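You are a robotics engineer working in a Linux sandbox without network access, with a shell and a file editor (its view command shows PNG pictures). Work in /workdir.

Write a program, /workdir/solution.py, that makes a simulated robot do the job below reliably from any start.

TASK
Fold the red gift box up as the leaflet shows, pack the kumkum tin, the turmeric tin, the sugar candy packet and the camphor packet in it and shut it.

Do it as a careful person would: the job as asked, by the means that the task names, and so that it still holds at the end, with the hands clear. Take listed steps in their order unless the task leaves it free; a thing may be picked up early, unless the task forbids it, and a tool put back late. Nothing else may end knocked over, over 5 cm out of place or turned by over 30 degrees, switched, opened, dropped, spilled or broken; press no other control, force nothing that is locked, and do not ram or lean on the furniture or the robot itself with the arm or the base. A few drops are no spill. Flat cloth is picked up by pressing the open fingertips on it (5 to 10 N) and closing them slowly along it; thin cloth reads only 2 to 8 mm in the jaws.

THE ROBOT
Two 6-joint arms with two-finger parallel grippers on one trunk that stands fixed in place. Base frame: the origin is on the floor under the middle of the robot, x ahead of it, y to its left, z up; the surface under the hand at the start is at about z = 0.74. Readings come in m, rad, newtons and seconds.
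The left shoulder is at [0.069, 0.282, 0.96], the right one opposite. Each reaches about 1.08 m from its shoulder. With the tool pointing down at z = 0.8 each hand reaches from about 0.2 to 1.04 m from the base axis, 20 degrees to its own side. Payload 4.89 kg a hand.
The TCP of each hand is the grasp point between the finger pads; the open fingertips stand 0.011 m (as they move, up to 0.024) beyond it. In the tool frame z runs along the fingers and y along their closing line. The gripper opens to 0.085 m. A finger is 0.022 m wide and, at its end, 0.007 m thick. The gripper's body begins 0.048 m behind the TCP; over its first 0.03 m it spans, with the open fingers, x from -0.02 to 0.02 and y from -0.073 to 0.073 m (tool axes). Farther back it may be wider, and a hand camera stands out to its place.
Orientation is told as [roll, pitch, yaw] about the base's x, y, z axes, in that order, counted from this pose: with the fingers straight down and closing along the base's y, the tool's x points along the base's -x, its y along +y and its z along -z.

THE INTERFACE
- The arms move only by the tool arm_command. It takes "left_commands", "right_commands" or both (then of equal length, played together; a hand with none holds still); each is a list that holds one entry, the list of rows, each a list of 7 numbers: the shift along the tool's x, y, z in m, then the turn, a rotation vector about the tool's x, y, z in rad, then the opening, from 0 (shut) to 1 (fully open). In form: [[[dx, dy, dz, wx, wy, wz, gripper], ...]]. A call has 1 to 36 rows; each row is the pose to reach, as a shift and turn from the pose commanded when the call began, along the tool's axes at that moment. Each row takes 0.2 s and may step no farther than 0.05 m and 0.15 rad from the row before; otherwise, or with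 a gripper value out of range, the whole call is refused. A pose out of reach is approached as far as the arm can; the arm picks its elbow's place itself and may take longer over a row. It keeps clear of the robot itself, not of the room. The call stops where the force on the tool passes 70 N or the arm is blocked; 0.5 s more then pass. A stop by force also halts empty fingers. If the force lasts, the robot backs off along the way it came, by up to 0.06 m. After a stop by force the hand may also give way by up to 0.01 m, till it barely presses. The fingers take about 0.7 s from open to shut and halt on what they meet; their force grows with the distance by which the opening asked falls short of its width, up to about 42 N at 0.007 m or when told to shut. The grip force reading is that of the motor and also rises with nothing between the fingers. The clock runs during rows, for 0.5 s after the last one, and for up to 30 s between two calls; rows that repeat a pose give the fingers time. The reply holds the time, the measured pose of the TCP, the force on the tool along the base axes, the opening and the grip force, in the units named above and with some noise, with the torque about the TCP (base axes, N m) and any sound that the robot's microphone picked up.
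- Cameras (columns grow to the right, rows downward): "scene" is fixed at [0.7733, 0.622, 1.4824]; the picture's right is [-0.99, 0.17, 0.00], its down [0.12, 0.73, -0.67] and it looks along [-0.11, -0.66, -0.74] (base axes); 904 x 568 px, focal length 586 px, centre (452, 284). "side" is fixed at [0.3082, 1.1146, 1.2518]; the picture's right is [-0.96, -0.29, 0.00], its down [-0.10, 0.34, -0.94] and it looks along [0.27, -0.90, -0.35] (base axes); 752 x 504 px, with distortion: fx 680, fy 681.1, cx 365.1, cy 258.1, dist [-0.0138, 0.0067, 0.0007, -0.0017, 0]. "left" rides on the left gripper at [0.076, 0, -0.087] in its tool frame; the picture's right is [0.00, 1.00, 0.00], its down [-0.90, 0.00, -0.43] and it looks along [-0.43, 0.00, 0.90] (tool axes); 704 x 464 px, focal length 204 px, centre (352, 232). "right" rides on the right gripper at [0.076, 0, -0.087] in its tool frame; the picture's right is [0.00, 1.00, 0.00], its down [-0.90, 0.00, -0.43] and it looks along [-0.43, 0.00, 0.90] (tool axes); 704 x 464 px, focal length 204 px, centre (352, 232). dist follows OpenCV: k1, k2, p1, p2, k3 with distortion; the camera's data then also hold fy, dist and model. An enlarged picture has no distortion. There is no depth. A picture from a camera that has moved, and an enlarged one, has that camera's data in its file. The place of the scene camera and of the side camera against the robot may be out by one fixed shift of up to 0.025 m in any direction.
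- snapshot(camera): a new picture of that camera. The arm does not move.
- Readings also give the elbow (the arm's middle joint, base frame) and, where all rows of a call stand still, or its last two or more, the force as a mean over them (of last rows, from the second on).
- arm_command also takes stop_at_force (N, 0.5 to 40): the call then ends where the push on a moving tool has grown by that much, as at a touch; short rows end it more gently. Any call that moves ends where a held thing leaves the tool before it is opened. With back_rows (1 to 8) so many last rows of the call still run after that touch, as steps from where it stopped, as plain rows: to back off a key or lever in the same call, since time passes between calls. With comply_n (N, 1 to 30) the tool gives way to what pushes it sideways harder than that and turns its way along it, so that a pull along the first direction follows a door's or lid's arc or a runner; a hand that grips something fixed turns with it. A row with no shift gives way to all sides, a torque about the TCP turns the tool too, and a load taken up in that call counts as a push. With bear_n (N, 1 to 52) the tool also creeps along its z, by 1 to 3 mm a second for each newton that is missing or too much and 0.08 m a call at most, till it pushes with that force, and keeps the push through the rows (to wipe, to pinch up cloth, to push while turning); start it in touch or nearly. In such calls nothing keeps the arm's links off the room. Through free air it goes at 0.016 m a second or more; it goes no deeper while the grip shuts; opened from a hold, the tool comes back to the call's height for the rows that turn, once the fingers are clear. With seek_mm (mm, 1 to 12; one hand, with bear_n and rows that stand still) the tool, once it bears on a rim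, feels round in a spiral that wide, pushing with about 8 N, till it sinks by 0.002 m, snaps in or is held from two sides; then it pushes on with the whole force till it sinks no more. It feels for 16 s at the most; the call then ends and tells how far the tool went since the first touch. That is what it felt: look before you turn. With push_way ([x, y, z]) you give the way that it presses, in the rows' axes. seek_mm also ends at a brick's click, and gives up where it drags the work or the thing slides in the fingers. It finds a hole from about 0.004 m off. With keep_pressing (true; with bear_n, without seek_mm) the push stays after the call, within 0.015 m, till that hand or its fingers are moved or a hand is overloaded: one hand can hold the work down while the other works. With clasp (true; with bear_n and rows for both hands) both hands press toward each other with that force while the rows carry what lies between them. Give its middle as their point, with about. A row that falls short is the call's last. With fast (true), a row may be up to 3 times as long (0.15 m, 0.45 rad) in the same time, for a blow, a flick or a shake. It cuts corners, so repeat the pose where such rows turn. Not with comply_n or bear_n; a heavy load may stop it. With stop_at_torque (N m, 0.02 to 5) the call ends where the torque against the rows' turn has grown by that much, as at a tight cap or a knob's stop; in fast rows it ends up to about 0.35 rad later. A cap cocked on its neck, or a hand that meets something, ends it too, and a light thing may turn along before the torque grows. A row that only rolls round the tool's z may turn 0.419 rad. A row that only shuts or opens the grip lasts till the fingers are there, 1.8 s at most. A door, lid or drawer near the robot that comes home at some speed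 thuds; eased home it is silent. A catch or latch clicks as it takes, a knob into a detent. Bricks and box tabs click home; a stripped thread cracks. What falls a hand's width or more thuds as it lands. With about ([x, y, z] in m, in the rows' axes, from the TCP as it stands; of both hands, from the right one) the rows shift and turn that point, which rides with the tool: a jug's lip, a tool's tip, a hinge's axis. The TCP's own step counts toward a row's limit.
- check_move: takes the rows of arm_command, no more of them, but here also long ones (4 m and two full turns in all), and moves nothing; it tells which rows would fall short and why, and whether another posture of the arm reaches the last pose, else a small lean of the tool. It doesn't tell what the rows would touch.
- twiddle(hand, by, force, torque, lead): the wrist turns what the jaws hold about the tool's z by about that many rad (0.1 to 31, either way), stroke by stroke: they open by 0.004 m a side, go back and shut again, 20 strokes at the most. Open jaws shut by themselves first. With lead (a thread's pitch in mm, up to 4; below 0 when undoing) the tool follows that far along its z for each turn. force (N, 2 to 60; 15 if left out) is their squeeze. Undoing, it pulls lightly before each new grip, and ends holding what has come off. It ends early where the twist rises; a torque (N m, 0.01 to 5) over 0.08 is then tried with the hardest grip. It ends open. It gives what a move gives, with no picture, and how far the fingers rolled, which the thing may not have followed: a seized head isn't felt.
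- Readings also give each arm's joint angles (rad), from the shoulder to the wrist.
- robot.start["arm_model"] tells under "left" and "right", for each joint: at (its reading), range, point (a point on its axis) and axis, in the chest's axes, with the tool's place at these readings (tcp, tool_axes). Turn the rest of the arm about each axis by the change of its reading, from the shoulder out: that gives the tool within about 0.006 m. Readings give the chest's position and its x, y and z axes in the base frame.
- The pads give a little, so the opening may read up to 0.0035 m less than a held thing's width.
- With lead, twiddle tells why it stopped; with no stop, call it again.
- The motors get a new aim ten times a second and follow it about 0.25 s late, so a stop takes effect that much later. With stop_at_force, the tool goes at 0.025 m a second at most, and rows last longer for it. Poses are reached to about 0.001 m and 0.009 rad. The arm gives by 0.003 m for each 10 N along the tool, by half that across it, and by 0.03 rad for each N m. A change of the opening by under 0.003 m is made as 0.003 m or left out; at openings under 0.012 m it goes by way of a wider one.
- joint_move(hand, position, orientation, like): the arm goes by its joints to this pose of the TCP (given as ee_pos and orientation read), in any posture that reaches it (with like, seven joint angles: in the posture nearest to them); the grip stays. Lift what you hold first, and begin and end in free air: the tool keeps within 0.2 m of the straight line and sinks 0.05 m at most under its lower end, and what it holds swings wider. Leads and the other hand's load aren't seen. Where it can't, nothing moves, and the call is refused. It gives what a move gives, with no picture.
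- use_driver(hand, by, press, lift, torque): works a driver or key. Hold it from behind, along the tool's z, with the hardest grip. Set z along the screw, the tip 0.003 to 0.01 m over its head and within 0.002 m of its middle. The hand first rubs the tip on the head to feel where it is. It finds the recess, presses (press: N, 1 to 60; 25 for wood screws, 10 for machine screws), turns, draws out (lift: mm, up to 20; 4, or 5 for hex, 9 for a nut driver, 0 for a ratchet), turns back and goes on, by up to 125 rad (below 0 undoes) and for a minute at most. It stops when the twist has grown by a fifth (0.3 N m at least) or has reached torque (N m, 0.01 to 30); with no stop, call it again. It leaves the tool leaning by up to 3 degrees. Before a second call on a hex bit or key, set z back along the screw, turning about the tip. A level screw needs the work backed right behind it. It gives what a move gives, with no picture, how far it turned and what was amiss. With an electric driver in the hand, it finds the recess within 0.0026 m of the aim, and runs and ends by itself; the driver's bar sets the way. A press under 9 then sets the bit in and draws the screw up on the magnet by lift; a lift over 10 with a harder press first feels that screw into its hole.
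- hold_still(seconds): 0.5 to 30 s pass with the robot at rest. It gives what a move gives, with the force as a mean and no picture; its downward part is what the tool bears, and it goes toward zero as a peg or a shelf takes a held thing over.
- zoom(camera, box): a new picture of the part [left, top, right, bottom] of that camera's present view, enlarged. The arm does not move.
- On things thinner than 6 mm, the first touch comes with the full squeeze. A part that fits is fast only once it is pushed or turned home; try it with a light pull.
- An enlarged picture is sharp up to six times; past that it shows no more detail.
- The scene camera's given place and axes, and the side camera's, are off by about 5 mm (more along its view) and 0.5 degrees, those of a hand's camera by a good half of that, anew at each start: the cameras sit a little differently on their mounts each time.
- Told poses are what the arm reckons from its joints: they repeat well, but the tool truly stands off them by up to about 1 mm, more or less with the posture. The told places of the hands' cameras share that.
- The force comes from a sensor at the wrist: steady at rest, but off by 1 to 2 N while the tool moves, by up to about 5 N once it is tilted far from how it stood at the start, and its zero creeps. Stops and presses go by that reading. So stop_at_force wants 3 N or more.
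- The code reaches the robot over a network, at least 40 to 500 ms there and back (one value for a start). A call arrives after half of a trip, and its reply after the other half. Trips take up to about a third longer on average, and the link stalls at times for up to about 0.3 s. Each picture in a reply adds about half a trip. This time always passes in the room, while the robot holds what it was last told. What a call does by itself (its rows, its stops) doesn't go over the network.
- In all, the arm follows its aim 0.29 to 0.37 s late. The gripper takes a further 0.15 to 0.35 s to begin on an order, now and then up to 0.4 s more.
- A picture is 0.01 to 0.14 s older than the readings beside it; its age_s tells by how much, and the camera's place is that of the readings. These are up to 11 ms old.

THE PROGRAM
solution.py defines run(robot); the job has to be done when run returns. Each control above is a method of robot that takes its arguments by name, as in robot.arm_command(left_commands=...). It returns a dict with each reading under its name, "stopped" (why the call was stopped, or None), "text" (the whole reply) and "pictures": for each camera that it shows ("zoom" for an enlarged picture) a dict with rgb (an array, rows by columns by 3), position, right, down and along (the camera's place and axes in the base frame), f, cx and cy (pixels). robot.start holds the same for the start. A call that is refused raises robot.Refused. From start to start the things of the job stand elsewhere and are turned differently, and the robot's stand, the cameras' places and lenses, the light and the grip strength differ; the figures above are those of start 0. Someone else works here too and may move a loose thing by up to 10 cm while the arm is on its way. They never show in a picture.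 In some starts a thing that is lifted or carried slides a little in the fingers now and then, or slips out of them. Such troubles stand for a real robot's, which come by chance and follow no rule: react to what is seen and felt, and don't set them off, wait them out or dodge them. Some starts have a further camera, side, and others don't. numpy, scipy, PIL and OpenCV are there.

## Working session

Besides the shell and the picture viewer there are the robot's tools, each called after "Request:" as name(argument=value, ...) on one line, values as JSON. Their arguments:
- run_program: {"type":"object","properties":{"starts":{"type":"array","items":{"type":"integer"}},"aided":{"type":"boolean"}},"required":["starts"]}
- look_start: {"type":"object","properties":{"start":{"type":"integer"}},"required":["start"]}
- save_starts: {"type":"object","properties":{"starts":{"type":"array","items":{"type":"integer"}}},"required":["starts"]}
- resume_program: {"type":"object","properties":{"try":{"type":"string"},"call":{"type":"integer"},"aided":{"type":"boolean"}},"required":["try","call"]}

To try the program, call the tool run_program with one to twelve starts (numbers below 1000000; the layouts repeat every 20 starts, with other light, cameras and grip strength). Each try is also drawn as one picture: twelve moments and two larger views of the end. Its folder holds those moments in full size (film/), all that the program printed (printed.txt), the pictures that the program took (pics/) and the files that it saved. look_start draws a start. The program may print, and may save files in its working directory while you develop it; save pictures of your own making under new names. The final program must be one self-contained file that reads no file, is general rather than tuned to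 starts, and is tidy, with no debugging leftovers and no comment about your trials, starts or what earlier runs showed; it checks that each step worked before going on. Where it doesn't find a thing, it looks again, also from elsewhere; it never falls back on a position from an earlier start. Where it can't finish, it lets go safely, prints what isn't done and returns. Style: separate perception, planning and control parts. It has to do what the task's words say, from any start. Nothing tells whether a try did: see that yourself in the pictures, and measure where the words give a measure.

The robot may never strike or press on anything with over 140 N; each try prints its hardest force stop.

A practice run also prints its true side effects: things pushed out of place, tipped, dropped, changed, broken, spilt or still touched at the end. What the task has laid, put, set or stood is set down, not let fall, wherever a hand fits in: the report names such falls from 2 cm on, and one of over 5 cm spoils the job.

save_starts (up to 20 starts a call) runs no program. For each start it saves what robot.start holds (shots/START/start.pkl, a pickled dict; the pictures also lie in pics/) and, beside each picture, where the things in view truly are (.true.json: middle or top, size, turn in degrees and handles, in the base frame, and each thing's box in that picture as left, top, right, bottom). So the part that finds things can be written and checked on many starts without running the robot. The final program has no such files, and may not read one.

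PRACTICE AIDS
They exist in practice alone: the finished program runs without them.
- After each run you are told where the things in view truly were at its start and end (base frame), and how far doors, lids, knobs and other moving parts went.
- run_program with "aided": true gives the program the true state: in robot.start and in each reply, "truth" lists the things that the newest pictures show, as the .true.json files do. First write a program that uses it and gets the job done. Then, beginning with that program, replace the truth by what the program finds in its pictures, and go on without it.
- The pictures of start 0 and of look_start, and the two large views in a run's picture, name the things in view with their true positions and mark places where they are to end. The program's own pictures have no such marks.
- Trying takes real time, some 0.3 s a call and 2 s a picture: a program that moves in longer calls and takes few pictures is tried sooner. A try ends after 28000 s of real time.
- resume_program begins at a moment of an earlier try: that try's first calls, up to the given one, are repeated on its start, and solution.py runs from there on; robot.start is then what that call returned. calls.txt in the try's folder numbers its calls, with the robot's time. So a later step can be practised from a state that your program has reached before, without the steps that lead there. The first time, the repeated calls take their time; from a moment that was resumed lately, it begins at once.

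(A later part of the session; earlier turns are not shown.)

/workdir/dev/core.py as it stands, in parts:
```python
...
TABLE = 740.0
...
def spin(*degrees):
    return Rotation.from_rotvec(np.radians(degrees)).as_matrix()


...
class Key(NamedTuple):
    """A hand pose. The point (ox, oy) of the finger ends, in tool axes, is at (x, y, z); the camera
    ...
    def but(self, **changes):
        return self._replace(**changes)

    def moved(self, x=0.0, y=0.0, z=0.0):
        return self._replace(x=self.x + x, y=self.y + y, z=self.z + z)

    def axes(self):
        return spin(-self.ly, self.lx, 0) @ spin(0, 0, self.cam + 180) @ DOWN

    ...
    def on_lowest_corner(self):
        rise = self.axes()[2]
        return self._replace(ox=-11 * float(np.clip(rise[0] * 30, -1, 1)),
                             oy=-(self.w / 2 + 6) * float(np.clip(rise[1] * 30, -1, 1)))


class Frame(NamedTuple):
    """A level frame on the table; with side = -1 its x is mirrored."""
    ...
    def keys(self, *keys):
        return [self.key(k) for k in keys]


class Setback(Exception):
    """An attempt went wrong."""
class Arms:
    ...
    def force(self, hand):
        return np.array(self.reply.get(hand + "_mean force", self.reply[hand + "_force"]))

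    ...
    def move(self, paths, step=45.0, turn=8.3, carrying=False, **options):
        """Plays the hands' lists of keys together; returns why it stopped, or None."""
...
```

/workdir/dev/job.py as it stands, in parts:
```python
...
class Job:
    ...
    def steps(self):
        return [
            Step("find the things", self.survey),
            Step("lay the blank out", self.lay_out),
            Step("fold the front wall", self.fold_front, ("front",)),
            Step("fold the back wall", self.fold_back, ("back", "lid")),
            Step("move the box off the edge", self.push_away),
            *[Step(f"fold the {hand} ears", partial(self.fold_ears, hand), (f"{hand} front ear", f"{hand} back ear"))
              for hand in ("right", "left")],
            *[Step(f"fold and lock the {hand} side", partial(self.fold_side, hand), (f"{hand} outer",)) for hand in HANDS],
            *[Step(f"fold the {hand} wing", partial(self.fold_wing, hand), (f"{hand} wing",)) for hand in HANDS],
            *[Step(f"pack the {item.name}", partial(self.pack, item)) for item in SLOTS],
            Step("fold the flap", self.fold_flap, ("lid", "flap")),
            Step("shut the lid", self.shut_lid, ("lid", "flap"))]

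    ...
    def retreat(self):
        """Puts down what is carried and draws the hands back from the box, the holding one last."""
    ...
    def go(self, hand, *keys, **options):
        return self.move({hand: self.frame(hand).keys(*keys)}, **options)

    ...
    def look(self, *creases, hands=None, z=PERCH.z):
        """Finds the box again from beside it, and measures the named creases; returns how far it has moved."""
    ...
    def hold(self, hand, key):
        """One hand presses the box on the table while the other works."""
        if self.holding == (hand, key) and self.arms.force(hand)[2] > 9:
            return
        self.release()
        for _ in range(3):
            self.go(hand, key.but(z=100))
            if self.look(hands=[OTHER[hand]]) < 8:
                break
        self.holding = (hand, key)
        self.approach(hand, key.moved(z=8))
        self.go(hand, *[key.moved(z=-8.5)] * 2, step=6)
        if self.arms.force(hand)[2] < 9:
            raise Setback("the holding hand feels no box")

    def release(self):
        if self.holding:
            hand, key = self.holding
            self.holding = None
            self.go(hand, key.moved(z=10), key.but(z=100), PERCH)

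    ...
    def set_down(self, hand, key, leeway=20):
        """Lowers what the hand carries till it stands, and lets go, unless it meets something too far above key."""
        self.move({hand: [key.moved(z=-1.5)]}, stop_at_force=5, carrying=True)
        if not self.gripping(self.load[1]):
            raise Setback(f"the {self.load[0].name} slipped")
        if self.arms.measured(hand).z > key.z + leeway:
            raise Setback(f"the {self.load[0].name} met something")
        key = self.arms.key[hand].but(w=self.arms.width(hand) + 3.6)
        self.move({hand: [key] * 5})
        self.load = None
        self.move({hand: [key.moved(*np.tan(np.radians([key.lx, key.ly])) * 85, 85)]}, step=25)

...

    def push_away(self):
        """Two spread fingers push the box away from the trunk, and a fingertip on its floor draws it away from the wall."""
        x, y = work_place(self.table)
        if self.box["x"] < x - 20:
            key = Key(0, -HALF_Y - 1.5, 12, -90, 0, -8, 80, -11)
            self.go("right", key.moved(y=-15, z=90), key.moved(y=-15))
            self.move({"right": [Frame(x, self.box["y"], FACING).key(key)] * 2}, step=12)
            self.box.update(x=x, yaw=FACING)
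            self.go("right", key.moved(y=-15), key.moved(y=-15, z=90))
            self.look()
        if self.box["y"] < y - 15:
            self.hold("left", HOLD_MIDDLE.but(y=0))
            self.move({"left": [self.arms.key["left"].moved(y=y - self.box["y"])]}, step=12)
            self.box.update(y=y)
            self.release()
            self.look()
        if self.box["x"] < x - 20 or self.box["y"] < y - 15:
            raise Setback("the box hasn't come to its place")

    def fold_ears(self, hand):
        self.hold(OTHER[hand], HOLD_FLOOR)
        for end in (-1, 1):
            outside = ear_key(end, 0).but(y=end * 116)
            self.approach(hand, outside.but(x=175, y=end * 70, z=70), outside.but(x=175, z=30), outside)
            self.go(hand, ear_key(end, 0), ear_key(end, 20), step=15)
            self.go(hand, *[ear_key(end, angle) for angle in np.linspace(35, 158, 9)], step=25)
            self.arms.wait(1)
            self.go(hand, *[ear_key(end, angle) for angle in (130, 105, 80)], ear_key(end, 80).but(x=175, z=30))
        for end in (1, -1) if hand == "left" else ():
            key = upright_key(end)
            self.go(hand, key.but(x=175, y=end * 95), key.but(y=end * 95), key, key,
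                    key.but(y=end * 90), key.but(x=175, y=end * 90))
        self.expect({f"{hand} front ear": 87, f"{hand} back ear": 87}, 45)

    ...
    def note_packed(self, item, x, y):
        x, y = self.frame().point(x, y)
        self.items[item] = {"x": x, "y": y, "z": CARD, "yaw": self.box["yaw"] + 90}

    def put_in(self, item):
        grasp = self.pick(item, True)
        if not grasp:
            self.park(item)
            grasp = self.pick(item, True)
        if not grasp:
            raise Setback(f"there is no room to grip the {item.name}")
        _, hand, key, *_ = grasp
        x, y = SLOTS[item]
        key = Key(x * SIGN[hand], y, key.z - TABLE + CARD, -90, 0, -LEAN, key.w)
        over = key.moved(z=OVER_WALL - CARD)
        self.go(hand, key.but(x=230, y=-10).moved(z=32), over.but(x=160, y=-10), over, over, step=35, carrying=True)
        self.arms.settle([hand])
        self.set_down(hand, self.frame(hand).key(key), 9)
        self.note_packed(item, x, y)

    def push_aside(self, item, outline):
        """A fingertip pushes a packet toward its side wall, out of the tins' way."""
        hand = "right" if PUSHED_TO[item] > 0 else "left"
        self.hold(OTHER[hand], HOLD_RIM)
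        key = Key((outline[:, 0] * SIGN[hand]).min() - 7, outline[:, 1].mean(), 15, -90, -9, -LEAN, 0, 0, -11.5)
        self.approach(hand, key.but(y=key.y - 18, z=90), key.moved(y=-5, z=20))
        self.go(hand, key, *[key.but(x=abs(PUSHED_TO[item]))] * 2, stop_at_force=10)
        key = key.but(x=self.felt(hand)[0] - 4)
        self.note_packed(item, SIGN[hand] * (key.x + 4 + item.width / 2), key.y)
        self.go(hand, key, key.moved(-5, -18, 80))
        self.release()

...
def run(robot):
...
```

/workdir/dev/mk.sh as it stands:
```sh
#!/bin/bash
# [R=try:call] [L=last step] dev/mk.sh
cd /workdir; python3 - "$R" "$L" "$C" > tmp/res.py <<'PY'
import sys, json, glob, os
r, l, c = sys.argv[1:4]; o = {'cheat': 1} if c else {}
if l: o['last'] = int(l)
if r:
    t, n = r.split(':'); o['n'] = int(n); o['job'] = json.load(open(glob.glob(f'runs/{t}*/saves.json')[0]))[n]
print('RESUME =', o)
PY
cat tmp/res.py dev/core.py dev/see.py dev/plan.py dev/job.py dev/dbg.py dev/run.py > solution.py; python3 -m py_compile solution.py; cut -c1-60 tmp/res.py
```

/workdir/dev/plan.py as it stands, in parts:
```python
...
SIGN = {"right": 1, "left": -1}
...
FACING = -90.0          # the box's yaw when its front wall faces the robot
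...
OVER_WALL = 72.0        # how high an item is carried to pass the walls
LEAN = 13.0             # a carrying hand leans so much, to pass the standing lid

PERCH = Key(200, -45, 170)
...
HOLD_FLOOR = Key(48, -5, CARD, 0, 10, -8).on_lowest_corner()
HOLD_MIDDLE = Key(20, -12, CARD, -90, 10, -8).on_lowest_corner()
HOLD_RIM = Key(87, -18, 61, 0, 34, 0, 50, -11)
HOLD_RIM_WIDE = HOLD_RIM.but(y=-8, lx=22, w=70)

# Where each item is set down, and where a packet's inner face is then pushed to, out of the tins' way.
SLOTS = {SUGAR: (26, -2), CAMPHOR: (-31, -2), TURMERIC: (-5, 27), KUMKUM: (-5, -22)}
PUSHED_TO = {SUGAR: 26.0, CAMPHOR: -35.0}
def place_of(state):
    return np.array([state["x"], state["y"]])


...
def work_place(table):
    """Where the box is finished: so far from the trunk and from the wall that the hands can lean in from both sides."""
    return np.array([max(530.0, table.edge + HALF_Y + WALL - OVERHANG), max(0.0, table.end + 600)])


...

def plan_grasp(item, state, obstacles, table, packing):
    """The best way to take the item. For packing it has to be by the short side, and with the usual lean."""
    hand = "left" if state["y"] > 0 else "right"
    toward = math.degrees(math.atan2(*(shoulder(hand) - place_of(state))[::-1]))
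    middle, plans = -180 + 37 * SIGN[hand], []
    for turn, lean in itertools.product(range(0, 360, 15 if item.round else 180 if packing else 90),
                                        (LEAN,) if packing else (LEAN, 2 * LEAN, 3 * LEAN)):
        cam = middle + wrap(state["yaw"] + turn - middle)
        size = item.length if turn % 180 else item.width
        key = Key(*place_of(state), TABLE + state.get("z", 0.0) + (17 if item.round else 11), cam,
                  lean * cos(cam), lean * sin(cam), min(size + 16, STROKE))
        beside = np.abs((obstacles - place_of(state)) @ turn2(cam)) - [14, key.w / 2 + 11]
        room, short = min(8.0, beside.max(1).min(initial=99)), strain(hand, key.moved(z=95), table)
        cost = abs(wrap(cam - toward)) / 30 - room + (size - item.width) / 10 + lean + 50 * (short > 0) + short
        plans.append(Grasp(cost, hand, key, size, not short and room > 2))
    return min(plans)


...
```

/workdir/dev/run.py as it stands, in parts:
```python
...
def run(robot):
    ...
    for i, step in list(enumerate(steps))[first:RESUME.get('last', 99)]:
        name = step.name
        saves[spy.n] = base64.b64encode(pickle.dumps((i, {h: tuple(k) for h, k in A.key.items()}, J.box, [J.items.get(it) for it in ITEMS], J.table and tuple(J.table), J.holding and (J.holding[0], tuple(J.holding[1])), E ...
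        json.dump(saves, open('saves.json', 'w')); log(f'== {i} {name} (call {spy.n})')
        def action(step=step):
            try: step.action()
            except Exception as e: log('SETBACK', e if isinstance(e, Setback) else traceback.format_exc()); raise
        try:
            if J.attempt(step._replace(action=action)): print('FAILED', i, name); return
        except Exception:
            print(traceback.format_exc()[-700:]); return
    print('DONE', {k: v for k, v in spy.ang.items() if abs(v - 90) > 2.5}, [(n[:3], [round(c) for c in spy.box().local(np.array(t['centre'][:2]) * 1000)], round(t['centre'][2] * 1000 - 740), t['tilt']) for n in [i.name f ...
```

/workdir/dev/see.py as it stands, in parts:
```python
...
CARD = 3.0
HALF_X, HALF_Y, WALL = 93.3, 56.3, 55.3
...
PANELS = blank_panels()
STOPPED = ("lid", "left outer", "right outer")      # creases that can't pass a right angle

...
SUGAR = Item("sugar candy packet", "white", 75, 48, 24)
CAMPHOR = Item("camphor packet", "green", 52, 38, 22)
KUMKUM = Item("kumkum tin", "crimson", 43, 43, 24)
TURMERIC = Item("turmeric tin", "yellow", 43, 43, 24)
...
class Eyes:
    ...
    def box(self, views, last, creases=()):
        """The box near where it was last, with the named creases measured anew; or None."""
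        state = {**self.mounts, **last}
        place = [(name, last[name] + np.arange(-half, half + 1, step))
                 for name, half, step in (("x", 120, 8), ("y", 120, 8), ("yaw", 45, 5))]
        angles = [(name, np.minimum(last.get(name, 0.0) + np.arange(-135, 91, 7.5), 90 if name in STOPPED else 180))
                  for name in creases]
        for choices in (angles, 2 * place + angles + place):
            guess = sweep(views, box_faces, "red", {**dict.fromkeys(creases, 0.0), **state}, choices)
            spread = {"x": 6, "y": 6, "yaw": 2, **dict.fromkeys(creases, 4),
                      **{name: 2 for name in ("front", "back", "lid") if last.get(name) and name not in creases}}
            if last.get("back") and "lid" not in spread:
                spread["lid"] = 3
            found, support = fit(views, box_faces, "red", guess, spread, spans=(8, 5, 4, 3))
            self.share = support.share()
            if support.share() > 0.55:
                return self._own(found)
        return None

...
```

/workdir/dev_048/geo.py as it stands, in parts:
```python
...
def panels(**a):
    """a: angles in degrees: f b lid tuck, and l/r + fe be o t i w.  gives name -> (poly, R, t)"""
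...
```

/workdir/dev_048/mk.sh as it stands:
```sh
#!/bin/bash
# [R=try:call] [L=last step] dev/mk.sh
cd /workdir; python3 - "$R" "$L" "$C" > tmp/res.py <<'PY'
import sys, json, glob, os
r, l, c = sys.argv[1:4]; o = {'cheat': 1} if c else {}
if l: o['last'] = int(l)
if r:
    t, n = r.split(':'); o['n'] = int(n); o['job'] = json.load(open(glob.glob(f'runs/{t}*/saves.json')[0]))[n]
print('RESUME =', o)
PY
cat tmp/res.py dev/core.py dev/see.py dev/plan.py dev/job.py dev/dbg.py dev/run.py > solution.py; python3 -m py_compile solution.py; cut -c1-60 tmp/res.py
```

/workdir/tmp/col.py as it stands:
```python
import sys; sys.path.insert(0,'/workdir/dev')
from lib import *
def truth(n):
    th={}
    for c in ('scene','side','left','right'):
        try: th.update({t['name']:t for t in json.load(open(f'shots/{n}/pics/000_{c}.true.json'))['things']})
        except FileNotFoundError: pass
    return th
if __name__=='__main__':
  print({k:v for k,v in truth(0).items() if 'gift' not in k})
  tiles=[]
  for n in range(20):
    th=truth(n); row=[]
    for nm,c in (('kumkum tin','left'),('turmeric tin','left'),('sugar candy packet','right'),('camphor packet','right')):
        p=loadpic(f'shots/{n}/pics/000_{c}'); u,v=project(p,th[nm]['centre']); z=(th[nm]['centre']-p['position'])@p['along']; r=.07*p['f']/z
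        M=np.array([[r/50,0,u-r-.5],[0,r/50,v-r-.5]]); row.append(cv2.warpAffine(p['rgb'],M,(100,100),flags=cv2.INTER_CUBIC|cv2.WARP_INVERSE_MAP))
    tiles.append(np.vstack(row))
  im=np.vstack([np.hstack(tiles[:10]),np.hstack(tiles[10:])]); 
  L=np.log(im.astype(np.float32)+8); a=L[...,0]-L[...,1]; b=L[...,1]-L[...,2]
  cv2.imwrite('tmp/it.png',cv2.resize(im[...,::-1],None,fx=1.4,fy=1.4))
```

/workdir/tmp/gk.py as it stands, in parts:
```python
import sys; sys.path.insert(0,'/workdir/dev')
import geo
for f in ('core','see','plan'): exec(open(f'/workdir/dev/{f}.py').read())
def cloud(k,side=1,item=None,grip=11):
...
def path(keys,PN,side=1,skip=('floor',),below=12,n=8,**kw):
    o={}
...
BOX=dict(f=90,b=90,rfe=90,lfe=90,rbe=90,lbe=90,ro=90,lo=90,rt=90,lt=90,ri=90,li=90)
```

```bash
cd /workdir; python3 - <<'E'
import re
def sub(f,a,b,n=1):
    s=open(f).read(); assert s.count(a)>=1,(f,a); assert n==0 or s.count(a)==n,(f,a,s.count(a)); open(f,'w').write(s.replace(a,b))
sub('dev/core.py','''    def axes(self):
        return spin(-self.ly''','''    def drawn_up(self, rise):
        """The key from which the fingers come down to this one along their own length."""
        along = self.axes()[:, 2]
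        return self.moved(*along * rise / along[2])

    def axes(self):
        return spin(-self.ly''')
sub('dev/plan.py','''HOLD_MIDDLE = Key(20, -12, CARD, -90, 10, -8).on_lowest_corner()''','''HOLD_MIDDLE = Key(12, -20, CARD, -90, 10, -8).on_lowest_corner()''')
sub('dev/plan.py','''SLOTS = {SUGAR: (26, -2), CAMPHOR: (-31, -2), TURMERIC: (-5, 27), KUMKUM: (-5, -22)}''','''SLOTS = {SUGAR: (23, -2), CAMPHOR: (-28, -2), TURMERIC: (-5, 27), KUMKUM: (-5, -22)}''')
sub('dev/plan.py','''def plan_grasp(item, state''','''def packing_lean(item):
    return LEAN + max(0.0, SLOTS[item][1] / 3)


def plan_grasp(item, state''')
sub('dev/plan.py','(LEAN,) if packing else','(packing_lean(item),) if packing else')
sub('dev/job.py','''            self.go(hand, key.but(z=100))
''','''            self.go(hand, key.drawn_up(100 - key.z))
''')
sub('dev/job.py','self.go(hand, key.moved(z=10), key.but(z=100), PERCH)','self.go(hand, key.moved(z=10), key.drawn_up(100 - key.z), PERCH)')
sub('dev/job.py','''        if self.arms.force(hand)[2] < 9:
            raise''','''        if self.arms.force(hand)[2] < 5:
            raise''')
sub('dev/job.py','[key.moved(*np.tan(np.radians([key.lx, key.ly])) * 85, 85)]','[key.drawn_up(85)]')
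s=open('dev/job.py').read()
a=s.index('    def push_away'); b=s.index('    def fold_ears')
s=s[:a]+'''    def slide_box(self):
        """Takes the box by its front wall and slides it to where it is finished."""
        goal = Frame(*work_place(self.table), FACING)
        if math.dist(place_of(self.box), goal[:2]) > 15:
            key = Key(0, -HALF_Y, 22, 0, w=44)
            self.go("right", key.but(z=100), key.but(z=70, w=44))
            if self.go("right", key, stop_at_force=8):
                raise Setback("the fingers don't get over the front wall")
            self.go("right", *[key.but(w=0)] * 5)
            self.move({"right": goal.keys(*[key.but(w=0)] * 3)}, step=12)
            self.box.update(x=goal.x, y=goal.y, yaw=goal.yaw)
            self.go("right", *[key] * 5, key.but(z=100))
            self.look()
        if math.dist(place_of(self.box), goal[:2]) > 15:
            raise Setback("the box hasn't come to its place")

'''+s[b:]
s=s.replace('self.push_away)','self.slide_box)')
open('dev/job.py','w').write(s)
sub('dev/job.py','''        key = Key(x * SIGN[hand], y, key.z - TABLE + CARD, -90, 0, -LEAN, key.w)
        over = key.moved(z=OVER_WALL - CARD)
        self.go(hand, key.but(x=230, y=-10).moved(z=32), over.but(x=160, y=-10), over, over, step=35, carrying=True)''','''        key = Key(x * SIGN[hand], y, key.z - TABLE + CARD, -90, 0, -packing_lean(item), key.w)
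        over = key.moved(z=OVER_WALL - CARD)
        passing = over.but(y=-40)
        self.go(hand, passing.but(x=230, z=key.z + 32), passing.but(x=160), passing, over, over, step=35, carrying=True)''')
sub('dev/see.py','''STOPPED = ("lid", "left outer", "right outer")      # creases that can't pass a right angle''','''MOST = {"front": 95, "lid": 90, "left outer": 90, "right outer": 90}      # angles past which creases can't come to rest''')
sub('dev/see.py','90 if name in STOPPED else 180','MOST.get(name, 180)')
sub('dev/run.py',"print('FAILED', i, name); return","print('FAILED', i, name); J.retreat(); return")
E
cat > tmp/g2.py <<'E'
from gk import *
SK=('floor','rfe','lfe','rbe','lbe','ro','lo')
for b,lid in ((90,0),(91,4)):
  PN=geo.panels(**{**BOX,'b':b},lid=lid,rw=88,lw=88)
  print('##',b,lid)
  for it,(x,y) in SLOTS.items():
   for side in (1,-1):
    g=17 if it.round else 11
    key=Key(x*side,y,g+CARD,-90,0,-packing_lean(it),it.width); over=key.moved(z=OVER_WALL-CARD); p=over.but(y=-40)
    print(it.name[:3],side,'in',path([p.but(x=230,z=key.z+32),p.but(x=160),p,over],PN,side,SK,item=it,grip=g),'down',path([over,key],PN,side,SK,item=it,grip=g),
      'out',path([key.but(w=it.width+4),key.but(w=it.width+4).drawn_up(85),PERCH],PN,side,SK))
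  for side,x0,x1 in ((1,-5,26),(-1,5,35)):
    key=Key(x0,-2,15,-90,-9,-LEAN,0,0,-11.5); e=key.but(x=x1)
    print('push',path([PERCH,key.but(y=key.y-18,z=90),key.moved(y=-5,z=20),key,e,e.moved(-9,-18,80),PERCH],PN,side,SK))
  for n,k in (('rim',HOLD_RIM),('wide',HOLD_RIM_WIDE),('mid',HOLD_MIDDLE)):
    print(n,path([PERCH,k.drawn_up(100-k.z),k],PN,1,SK+('rt','ri'),20))
E
cd tmp; python3 g2.py
```

```text
## 90 0
sug 1 in {'rw': 6.3} down {'rw': 6.3, 'rt': 8.5, 'ri': 7.8} out {'rt': 6.8, 'ri': 5.9}
sug -1 in {'rw': 6.3} down {'rw': 6.3, 'rt': 8.5, 'ri': 7.8} out {'rt': 6.8, 'ri': 5.9}
cam 1 in {'lw': 6.0} down {'lw': 6.0, 'lt': 8.0, 'li': 7.4} out {'lt': 6.4, 'li': 5.9}
cam -1 in {'lw': 6.0} down {'lw': 6.0, 'lt': 8.0, 'li': 7.4} out {'lt': 6.4, 'li': 5.9}
tur 1 in {'lid': 6.3, 'tuck': 9.5} down {'lid': 6.3, 'tuck': 9.5, 'b': 6.3, 'lw': 9.1} out {'lid': 9.3, 'lw': 8.8}
tur -1 in {'lid': 6.3, 'tuck': 9.5} down {'lid': 6.3, 'tuck': 9.5, 'b': 6.3, 'lw': 9.1} out {'lid': 9.3, 'lw': 8.8}
kum 1 in {} down {'f': 4.4} out {'f': 4.4}
kum -1 in {} down {'f': 4.4} out {'f': 4.4}
push {}
push {}
rim {'rw': 12.6, 'f': 5.2}
wide {'rw': 3.5, 'f': 5.7, 'lid': 15.1}
mid {'rw': 14.8, 'f': 18.0, 'lid': 18.5}
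## 91 4
sug 1 in {'rw': 3.6, 'tuck': 7.7} down {'tuck': 7.7, 'rw': 0.5, 'lid': 10.3, 'rt': 8.5, 'ri': 7.8} out {'rw': 7.6, 'rt': 6.8, 'ri': 5.9}
sug -1 in {'lw': 10.3, 'rw': 3.6, 'tuck': 7.7} down {'tuck': 7.7, 'rw': 0.5, 'lid': 10.3, 'rt': 8.5, 'ri': 7.8} out {'rw': 7.6, 'rt': 6.8, 'ri': 5.9}
cam 1 in {'lw': 3.1, 'tuck': 7.9} down {'tuck': 7.9, 'lw': -0.5, 'lid': 10.5, 'lt': 8.0, 'li': 7.4} out {'lw': 7.6, 'lt': 6.4, 'li': 5.9}
cam -1 in {'lw': 3.1, 'tuck': 7.9} down {'tuck': 7.9, 'lw': -0.5, 'lid': 10.5, 'lt': 8.0, 'li': 7.4} out {'lw': 7.6, 'lt': 6.4, 'li': 5.9}
tur 1 in {'lid': 1.9, 'tuck': -0.5} down {'lid': -0.8, 'tuck': -1.3, 'b': 5.3, 'lw': 8.8} out {'lid': 1.6, 'tuck': 10.6, 'lw': 8.6, 'rw': 10.0}
tur -1 in {'lid': 1.9, 'tuck': -0.5} down {'lid': -0.8, 'tuck': -1.3, 'b': 5.3, 'lw': 8.8} out {'lid': 1.6, 'tuck': 10.6, 'lw': 8.6}
kum 1 in {} down {'f': 4.4} out {'f': 4.4}
kum -1 in {} down {'f': 4.4} out {'f': 4.4}
push {'lw': 8.6}
push {'rw': 8.8}
rim {'rw': 10.5, 'f': 5.2}
wide {'rw': 3.1, 'lid': 13.8, 'f': 5.7}
mid {'rw': 9.1, 'tuck': 15.3, 'lid': 12.7, 'f': 18.0}
```

```bash
cd /workdir; for r in runs/050*; do sed -n '/== 10 /,/== 11 /p' $r/log.txt | grep ' box ' | tail -1 | cut -c1-110; done
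python3 - <<'E'
def sub(f,a,b,n=1):
    s=open(f).read(); assert s.count(a)>=1,(f,a); assert n==0 or s.count(a)==n,(f,a,s.count(a)); open(f,'w').write(s.replace(a,b))
sub('dev/plan.py','''# Where each item is set down, and where a packet's inner face is then pushed to, out of the tins' way.
SLOTS = {SUGAR: (23, -2), CAMPHOR: (-28, -2), TURMERIC: (-5, 27), KUMKUM: (-5, -22)}''','''# Where each item is set down, with the lean that takes the hand past the standing lid and wings,
# and where a packet's inner face is then pushed to, out of the tins' way.
SLOTS = {SUGAR: Key(23, -3, 0, ly=-19), CAMPHOR: Key(-28, -5, 0, ly=-18),
         TURMERIC: Key(-5, 26, 0, ly=-26), KUMKUM: Key(-5, -22, 0, ly=-11)}''')
sub('dev/plan.py','''def packing_lean(item):
    return LEAN + max(0.0, SLOTS[item][1] / 3)


''','')
sub('dev/plan.py','(packing_lean(item),) if packing else','(-SLOTS[item].ly,) if packing else')
sub('dev/plan.py','''LEAN = 13.0             # a carrying hand leans so much, to pass the standing lid
''','')
sub('dev/plan.py','(LEAN, 2 * LEAN, 3 * LEAN)','(13, 26, 39)')
sub('dev/plan.py','and with the usual lean','and with its slot\'s lean')
sub('dev/job.py','''        x, y = SLOTS[item]
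        key = Key(x * SIGN[hand], y, key.z - TABLE + CARD, -90, 0, -packing_lean(item), key.w)''','''        slot = SLOTS[item]
        key = slot.but(x=slot.x * SIGN[hand], z=key.z - TABLE + CARD, w=key.w)''')
sub('dev/job.py','self.note_packed(item, x, y)\n\n    def push_aside','self.note_packed(item, slot.x, slot.y)\n\n    def push_aside')
sub('dev/job.py','-9, -LEAN, 0','-9, -13, 0')
E
sed -i 's/for it,(x,y) in SLOTS.items()/for it,(x,y,*_) in SLOTS.items()/; s/-packing_lean(it)/SLOTS[it].ly/; s/-LEAN/-13/' tmp/g2.py; cd tmp; python3 g2.py | grep -v ' -1 '
```

```text
  [214] box 0.90 lr err [-0.3 -0.3] 0.2 rw=85(86) f=90(91) b=88(89) lid=1(-1) (0.1s)
  [214] box 0.85 lr err [-0.4  0.3] -0.1 rw=87(87) f=97(89) b=88(89) lid=-0(-2) (0.2s)
  [200] box 0.85 lr err [ 0.1 -0.3] -0.2 rw=86(87) f=94(89) b=88(89) lid=-1(-2) (0.1s)
  [248] box 0.91 lr err [-1.4  0.2] -0.0 rw=85(86) f=89(89) b=89(89) lid=-1(-1) (0.1s)
  [325] box 0.58 r err [0.1 0.7] -0.6 f=91(91) b=88(90) lid=1(0) (0.3s)
  [211] box 0.91 lr err [-0.8 -0.9] -0.2 rw=84(86) f=90(89) b=88(89) lid=-1(-1) (0.1s)
  [228] box 0.87 lr err [-0.3 -1.7] -0.4 rw=86(85) f=91(90) b=89(89) lid=-1(-2) (0.1s)
  [225] box 0.86 lr err [-1.2 -1.2] -0.3 rw=86(86) f=90(90) b=88(89) lid=1(-1) (0.2s)
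  [214] box 0.95 lr err [-0.  -0.8] -0.2 rw=84(85) f=95(89) b=88(89) lid=0(-2) (0.2s)
  [229] box 0.94 lr err [-1.4 -1.3] -1.0 rw=85(86) f=90(90) b=88(89) lid=0(-2) (0.2s)
  [208] box 0.89 lr err [-0.2  0.1] -0.0 rw=87(86) f=90(90) b=89(89) lid=-2(-2) (0.2s)
## 90 0
sug 1 in {'rw': 11.6} down {'rw': 11.6, 'rt': 7.5, 'ri': 6.5} out {'rt': 6.1, 'ri': 4.7}
cam 1 in {} down {'lt': 7.1, 'li': 6.2} out {'lt': 5.6, 'li': 4.5}
tur 1 in {'lid': 7.3} down {'lid': 7.3, 'b': 7.3} out {'lw': 11.9}
kum 1 in {} down {'f': 6.0} out {'f': 6.0}
push {}
push {}
rim {'rw': 12.6, 'f': 5.2}
wide {'rw': 3.5, 'f': 5.7, 'lid': 15.1}
mid {'rw': 14.8, 'f': 18.0, 'lid': 18.5}
## 91 4
sug 1 in {'rw': 5.2} down {'rw': 5.2, 'rt': 7.5, 'ri': 6.5} out {'rt': 6.1, 'ri': 4.7}
cam 1 in {'lw': 5.7} down {'lw': 5.7, 'lt': 7.1, 'li': 6.2} out {'lt': 5.6, 'li': 4.5}
tur 1 in {'lid': 2.9, 'tuck': 4.7} down {'lid': 2.9, 'tuck': 4.7, 'b': 6.3, 'lw': 9.1} out {'lid': 10.5, 'lw': 9.0}
kum 1 in {} down {'f': 6.0} out {'f': 6.0}
push {'lw': 8.6}
push {'rw': 8.8}
rim {'rw': 10.5, 'f': 5.2}
wide {'rw': 3.1, 'lid': 13.8, 'f': 5.7}
mid {'rw': 9.1, 'tuck': 15.3, 'lid': 12.7, 'f': 18.0}
```

```bash
cd /workdir; dev/mk.sh; python3 tmp/t8.py 2>&1 | tail -22 | cut -c1-150
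```

```text
RESUME = {}
0 y=40 t/13>(355,420) k/13>(100,390) c/13>(190,-345) | turn 39 turn 84 0.1s
1 y=0 k/13>(145,345) t/13>(265,330) | turn -61 0.1s
2 y=40 k/13>(85,375) t/13>(355,330) c/13>(280,-330) | turn 17 0.1s
3 y=0 k/13>(265,330) t/13>(355,420) c/13>(280,-330) | turn 21 0.1s
4 y=0 k/13>(115,345) s/13>(100,-420) | turn 60 0.1s
5 y=0 k/13>(265,330) t/13>(85,345) | turn 83 0.1s
6 y=0 t/13>(265,345) k/13>(145,375) | turn -24 0.1s
7 y=0 k/13>(160,345) s/13>(85,-480) c/13>(265,-480) | turn 45 0.1s
8 y=0 k/13>(355,360) s/13>(280,-330) c/13>(160,-345) | turn 15 0.1s
9 y=40 t/13>(355,330) s/13>(85,-330) c/13>(355,-330) | turn 64 turn 84 0.1s
10 y=0 t/13>(160,375) k/13>(295,360) s/13>(265,-330) c/13>(70,-330) | turn 62 0.1s
11 y=0 s/13>(325,-345) c/13>(205,-375) | turn 51 turn 84 0.1s
12 y=-110 t/13>(160,390) k/13>(355,330) c/13>(70,-435) |s! turn -70 turn -84 0.1s
13 y=40 t/13>(295,405) k/13>(115,390) c/13>(280,-345) | turn 71 0.1s
14 y=0 k/13>(175,345) s/13>(70,-345) c/13>(310,-330) | turn -26 turn -84 0.1s
15 y=0 k/13>(85,360) t/13>(310,405) c/13>(70,-345) | turn -36 0.1s
16 y=0 k/13>(295,330) t/13>(175,345) | turn 18 turn 84 0.1s
17 y=0 t/13>(325,330) k/13>(190,345) c/13>(310,-420) | turn -1 0.1s
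18 y=0 k/13>(70,330) t/13>(265,330) | turn -14 0.1s
19 y=0 k/13>(70,345) t/13>(355,330) c/13>(340,-330) | turn -8 0.1s
```

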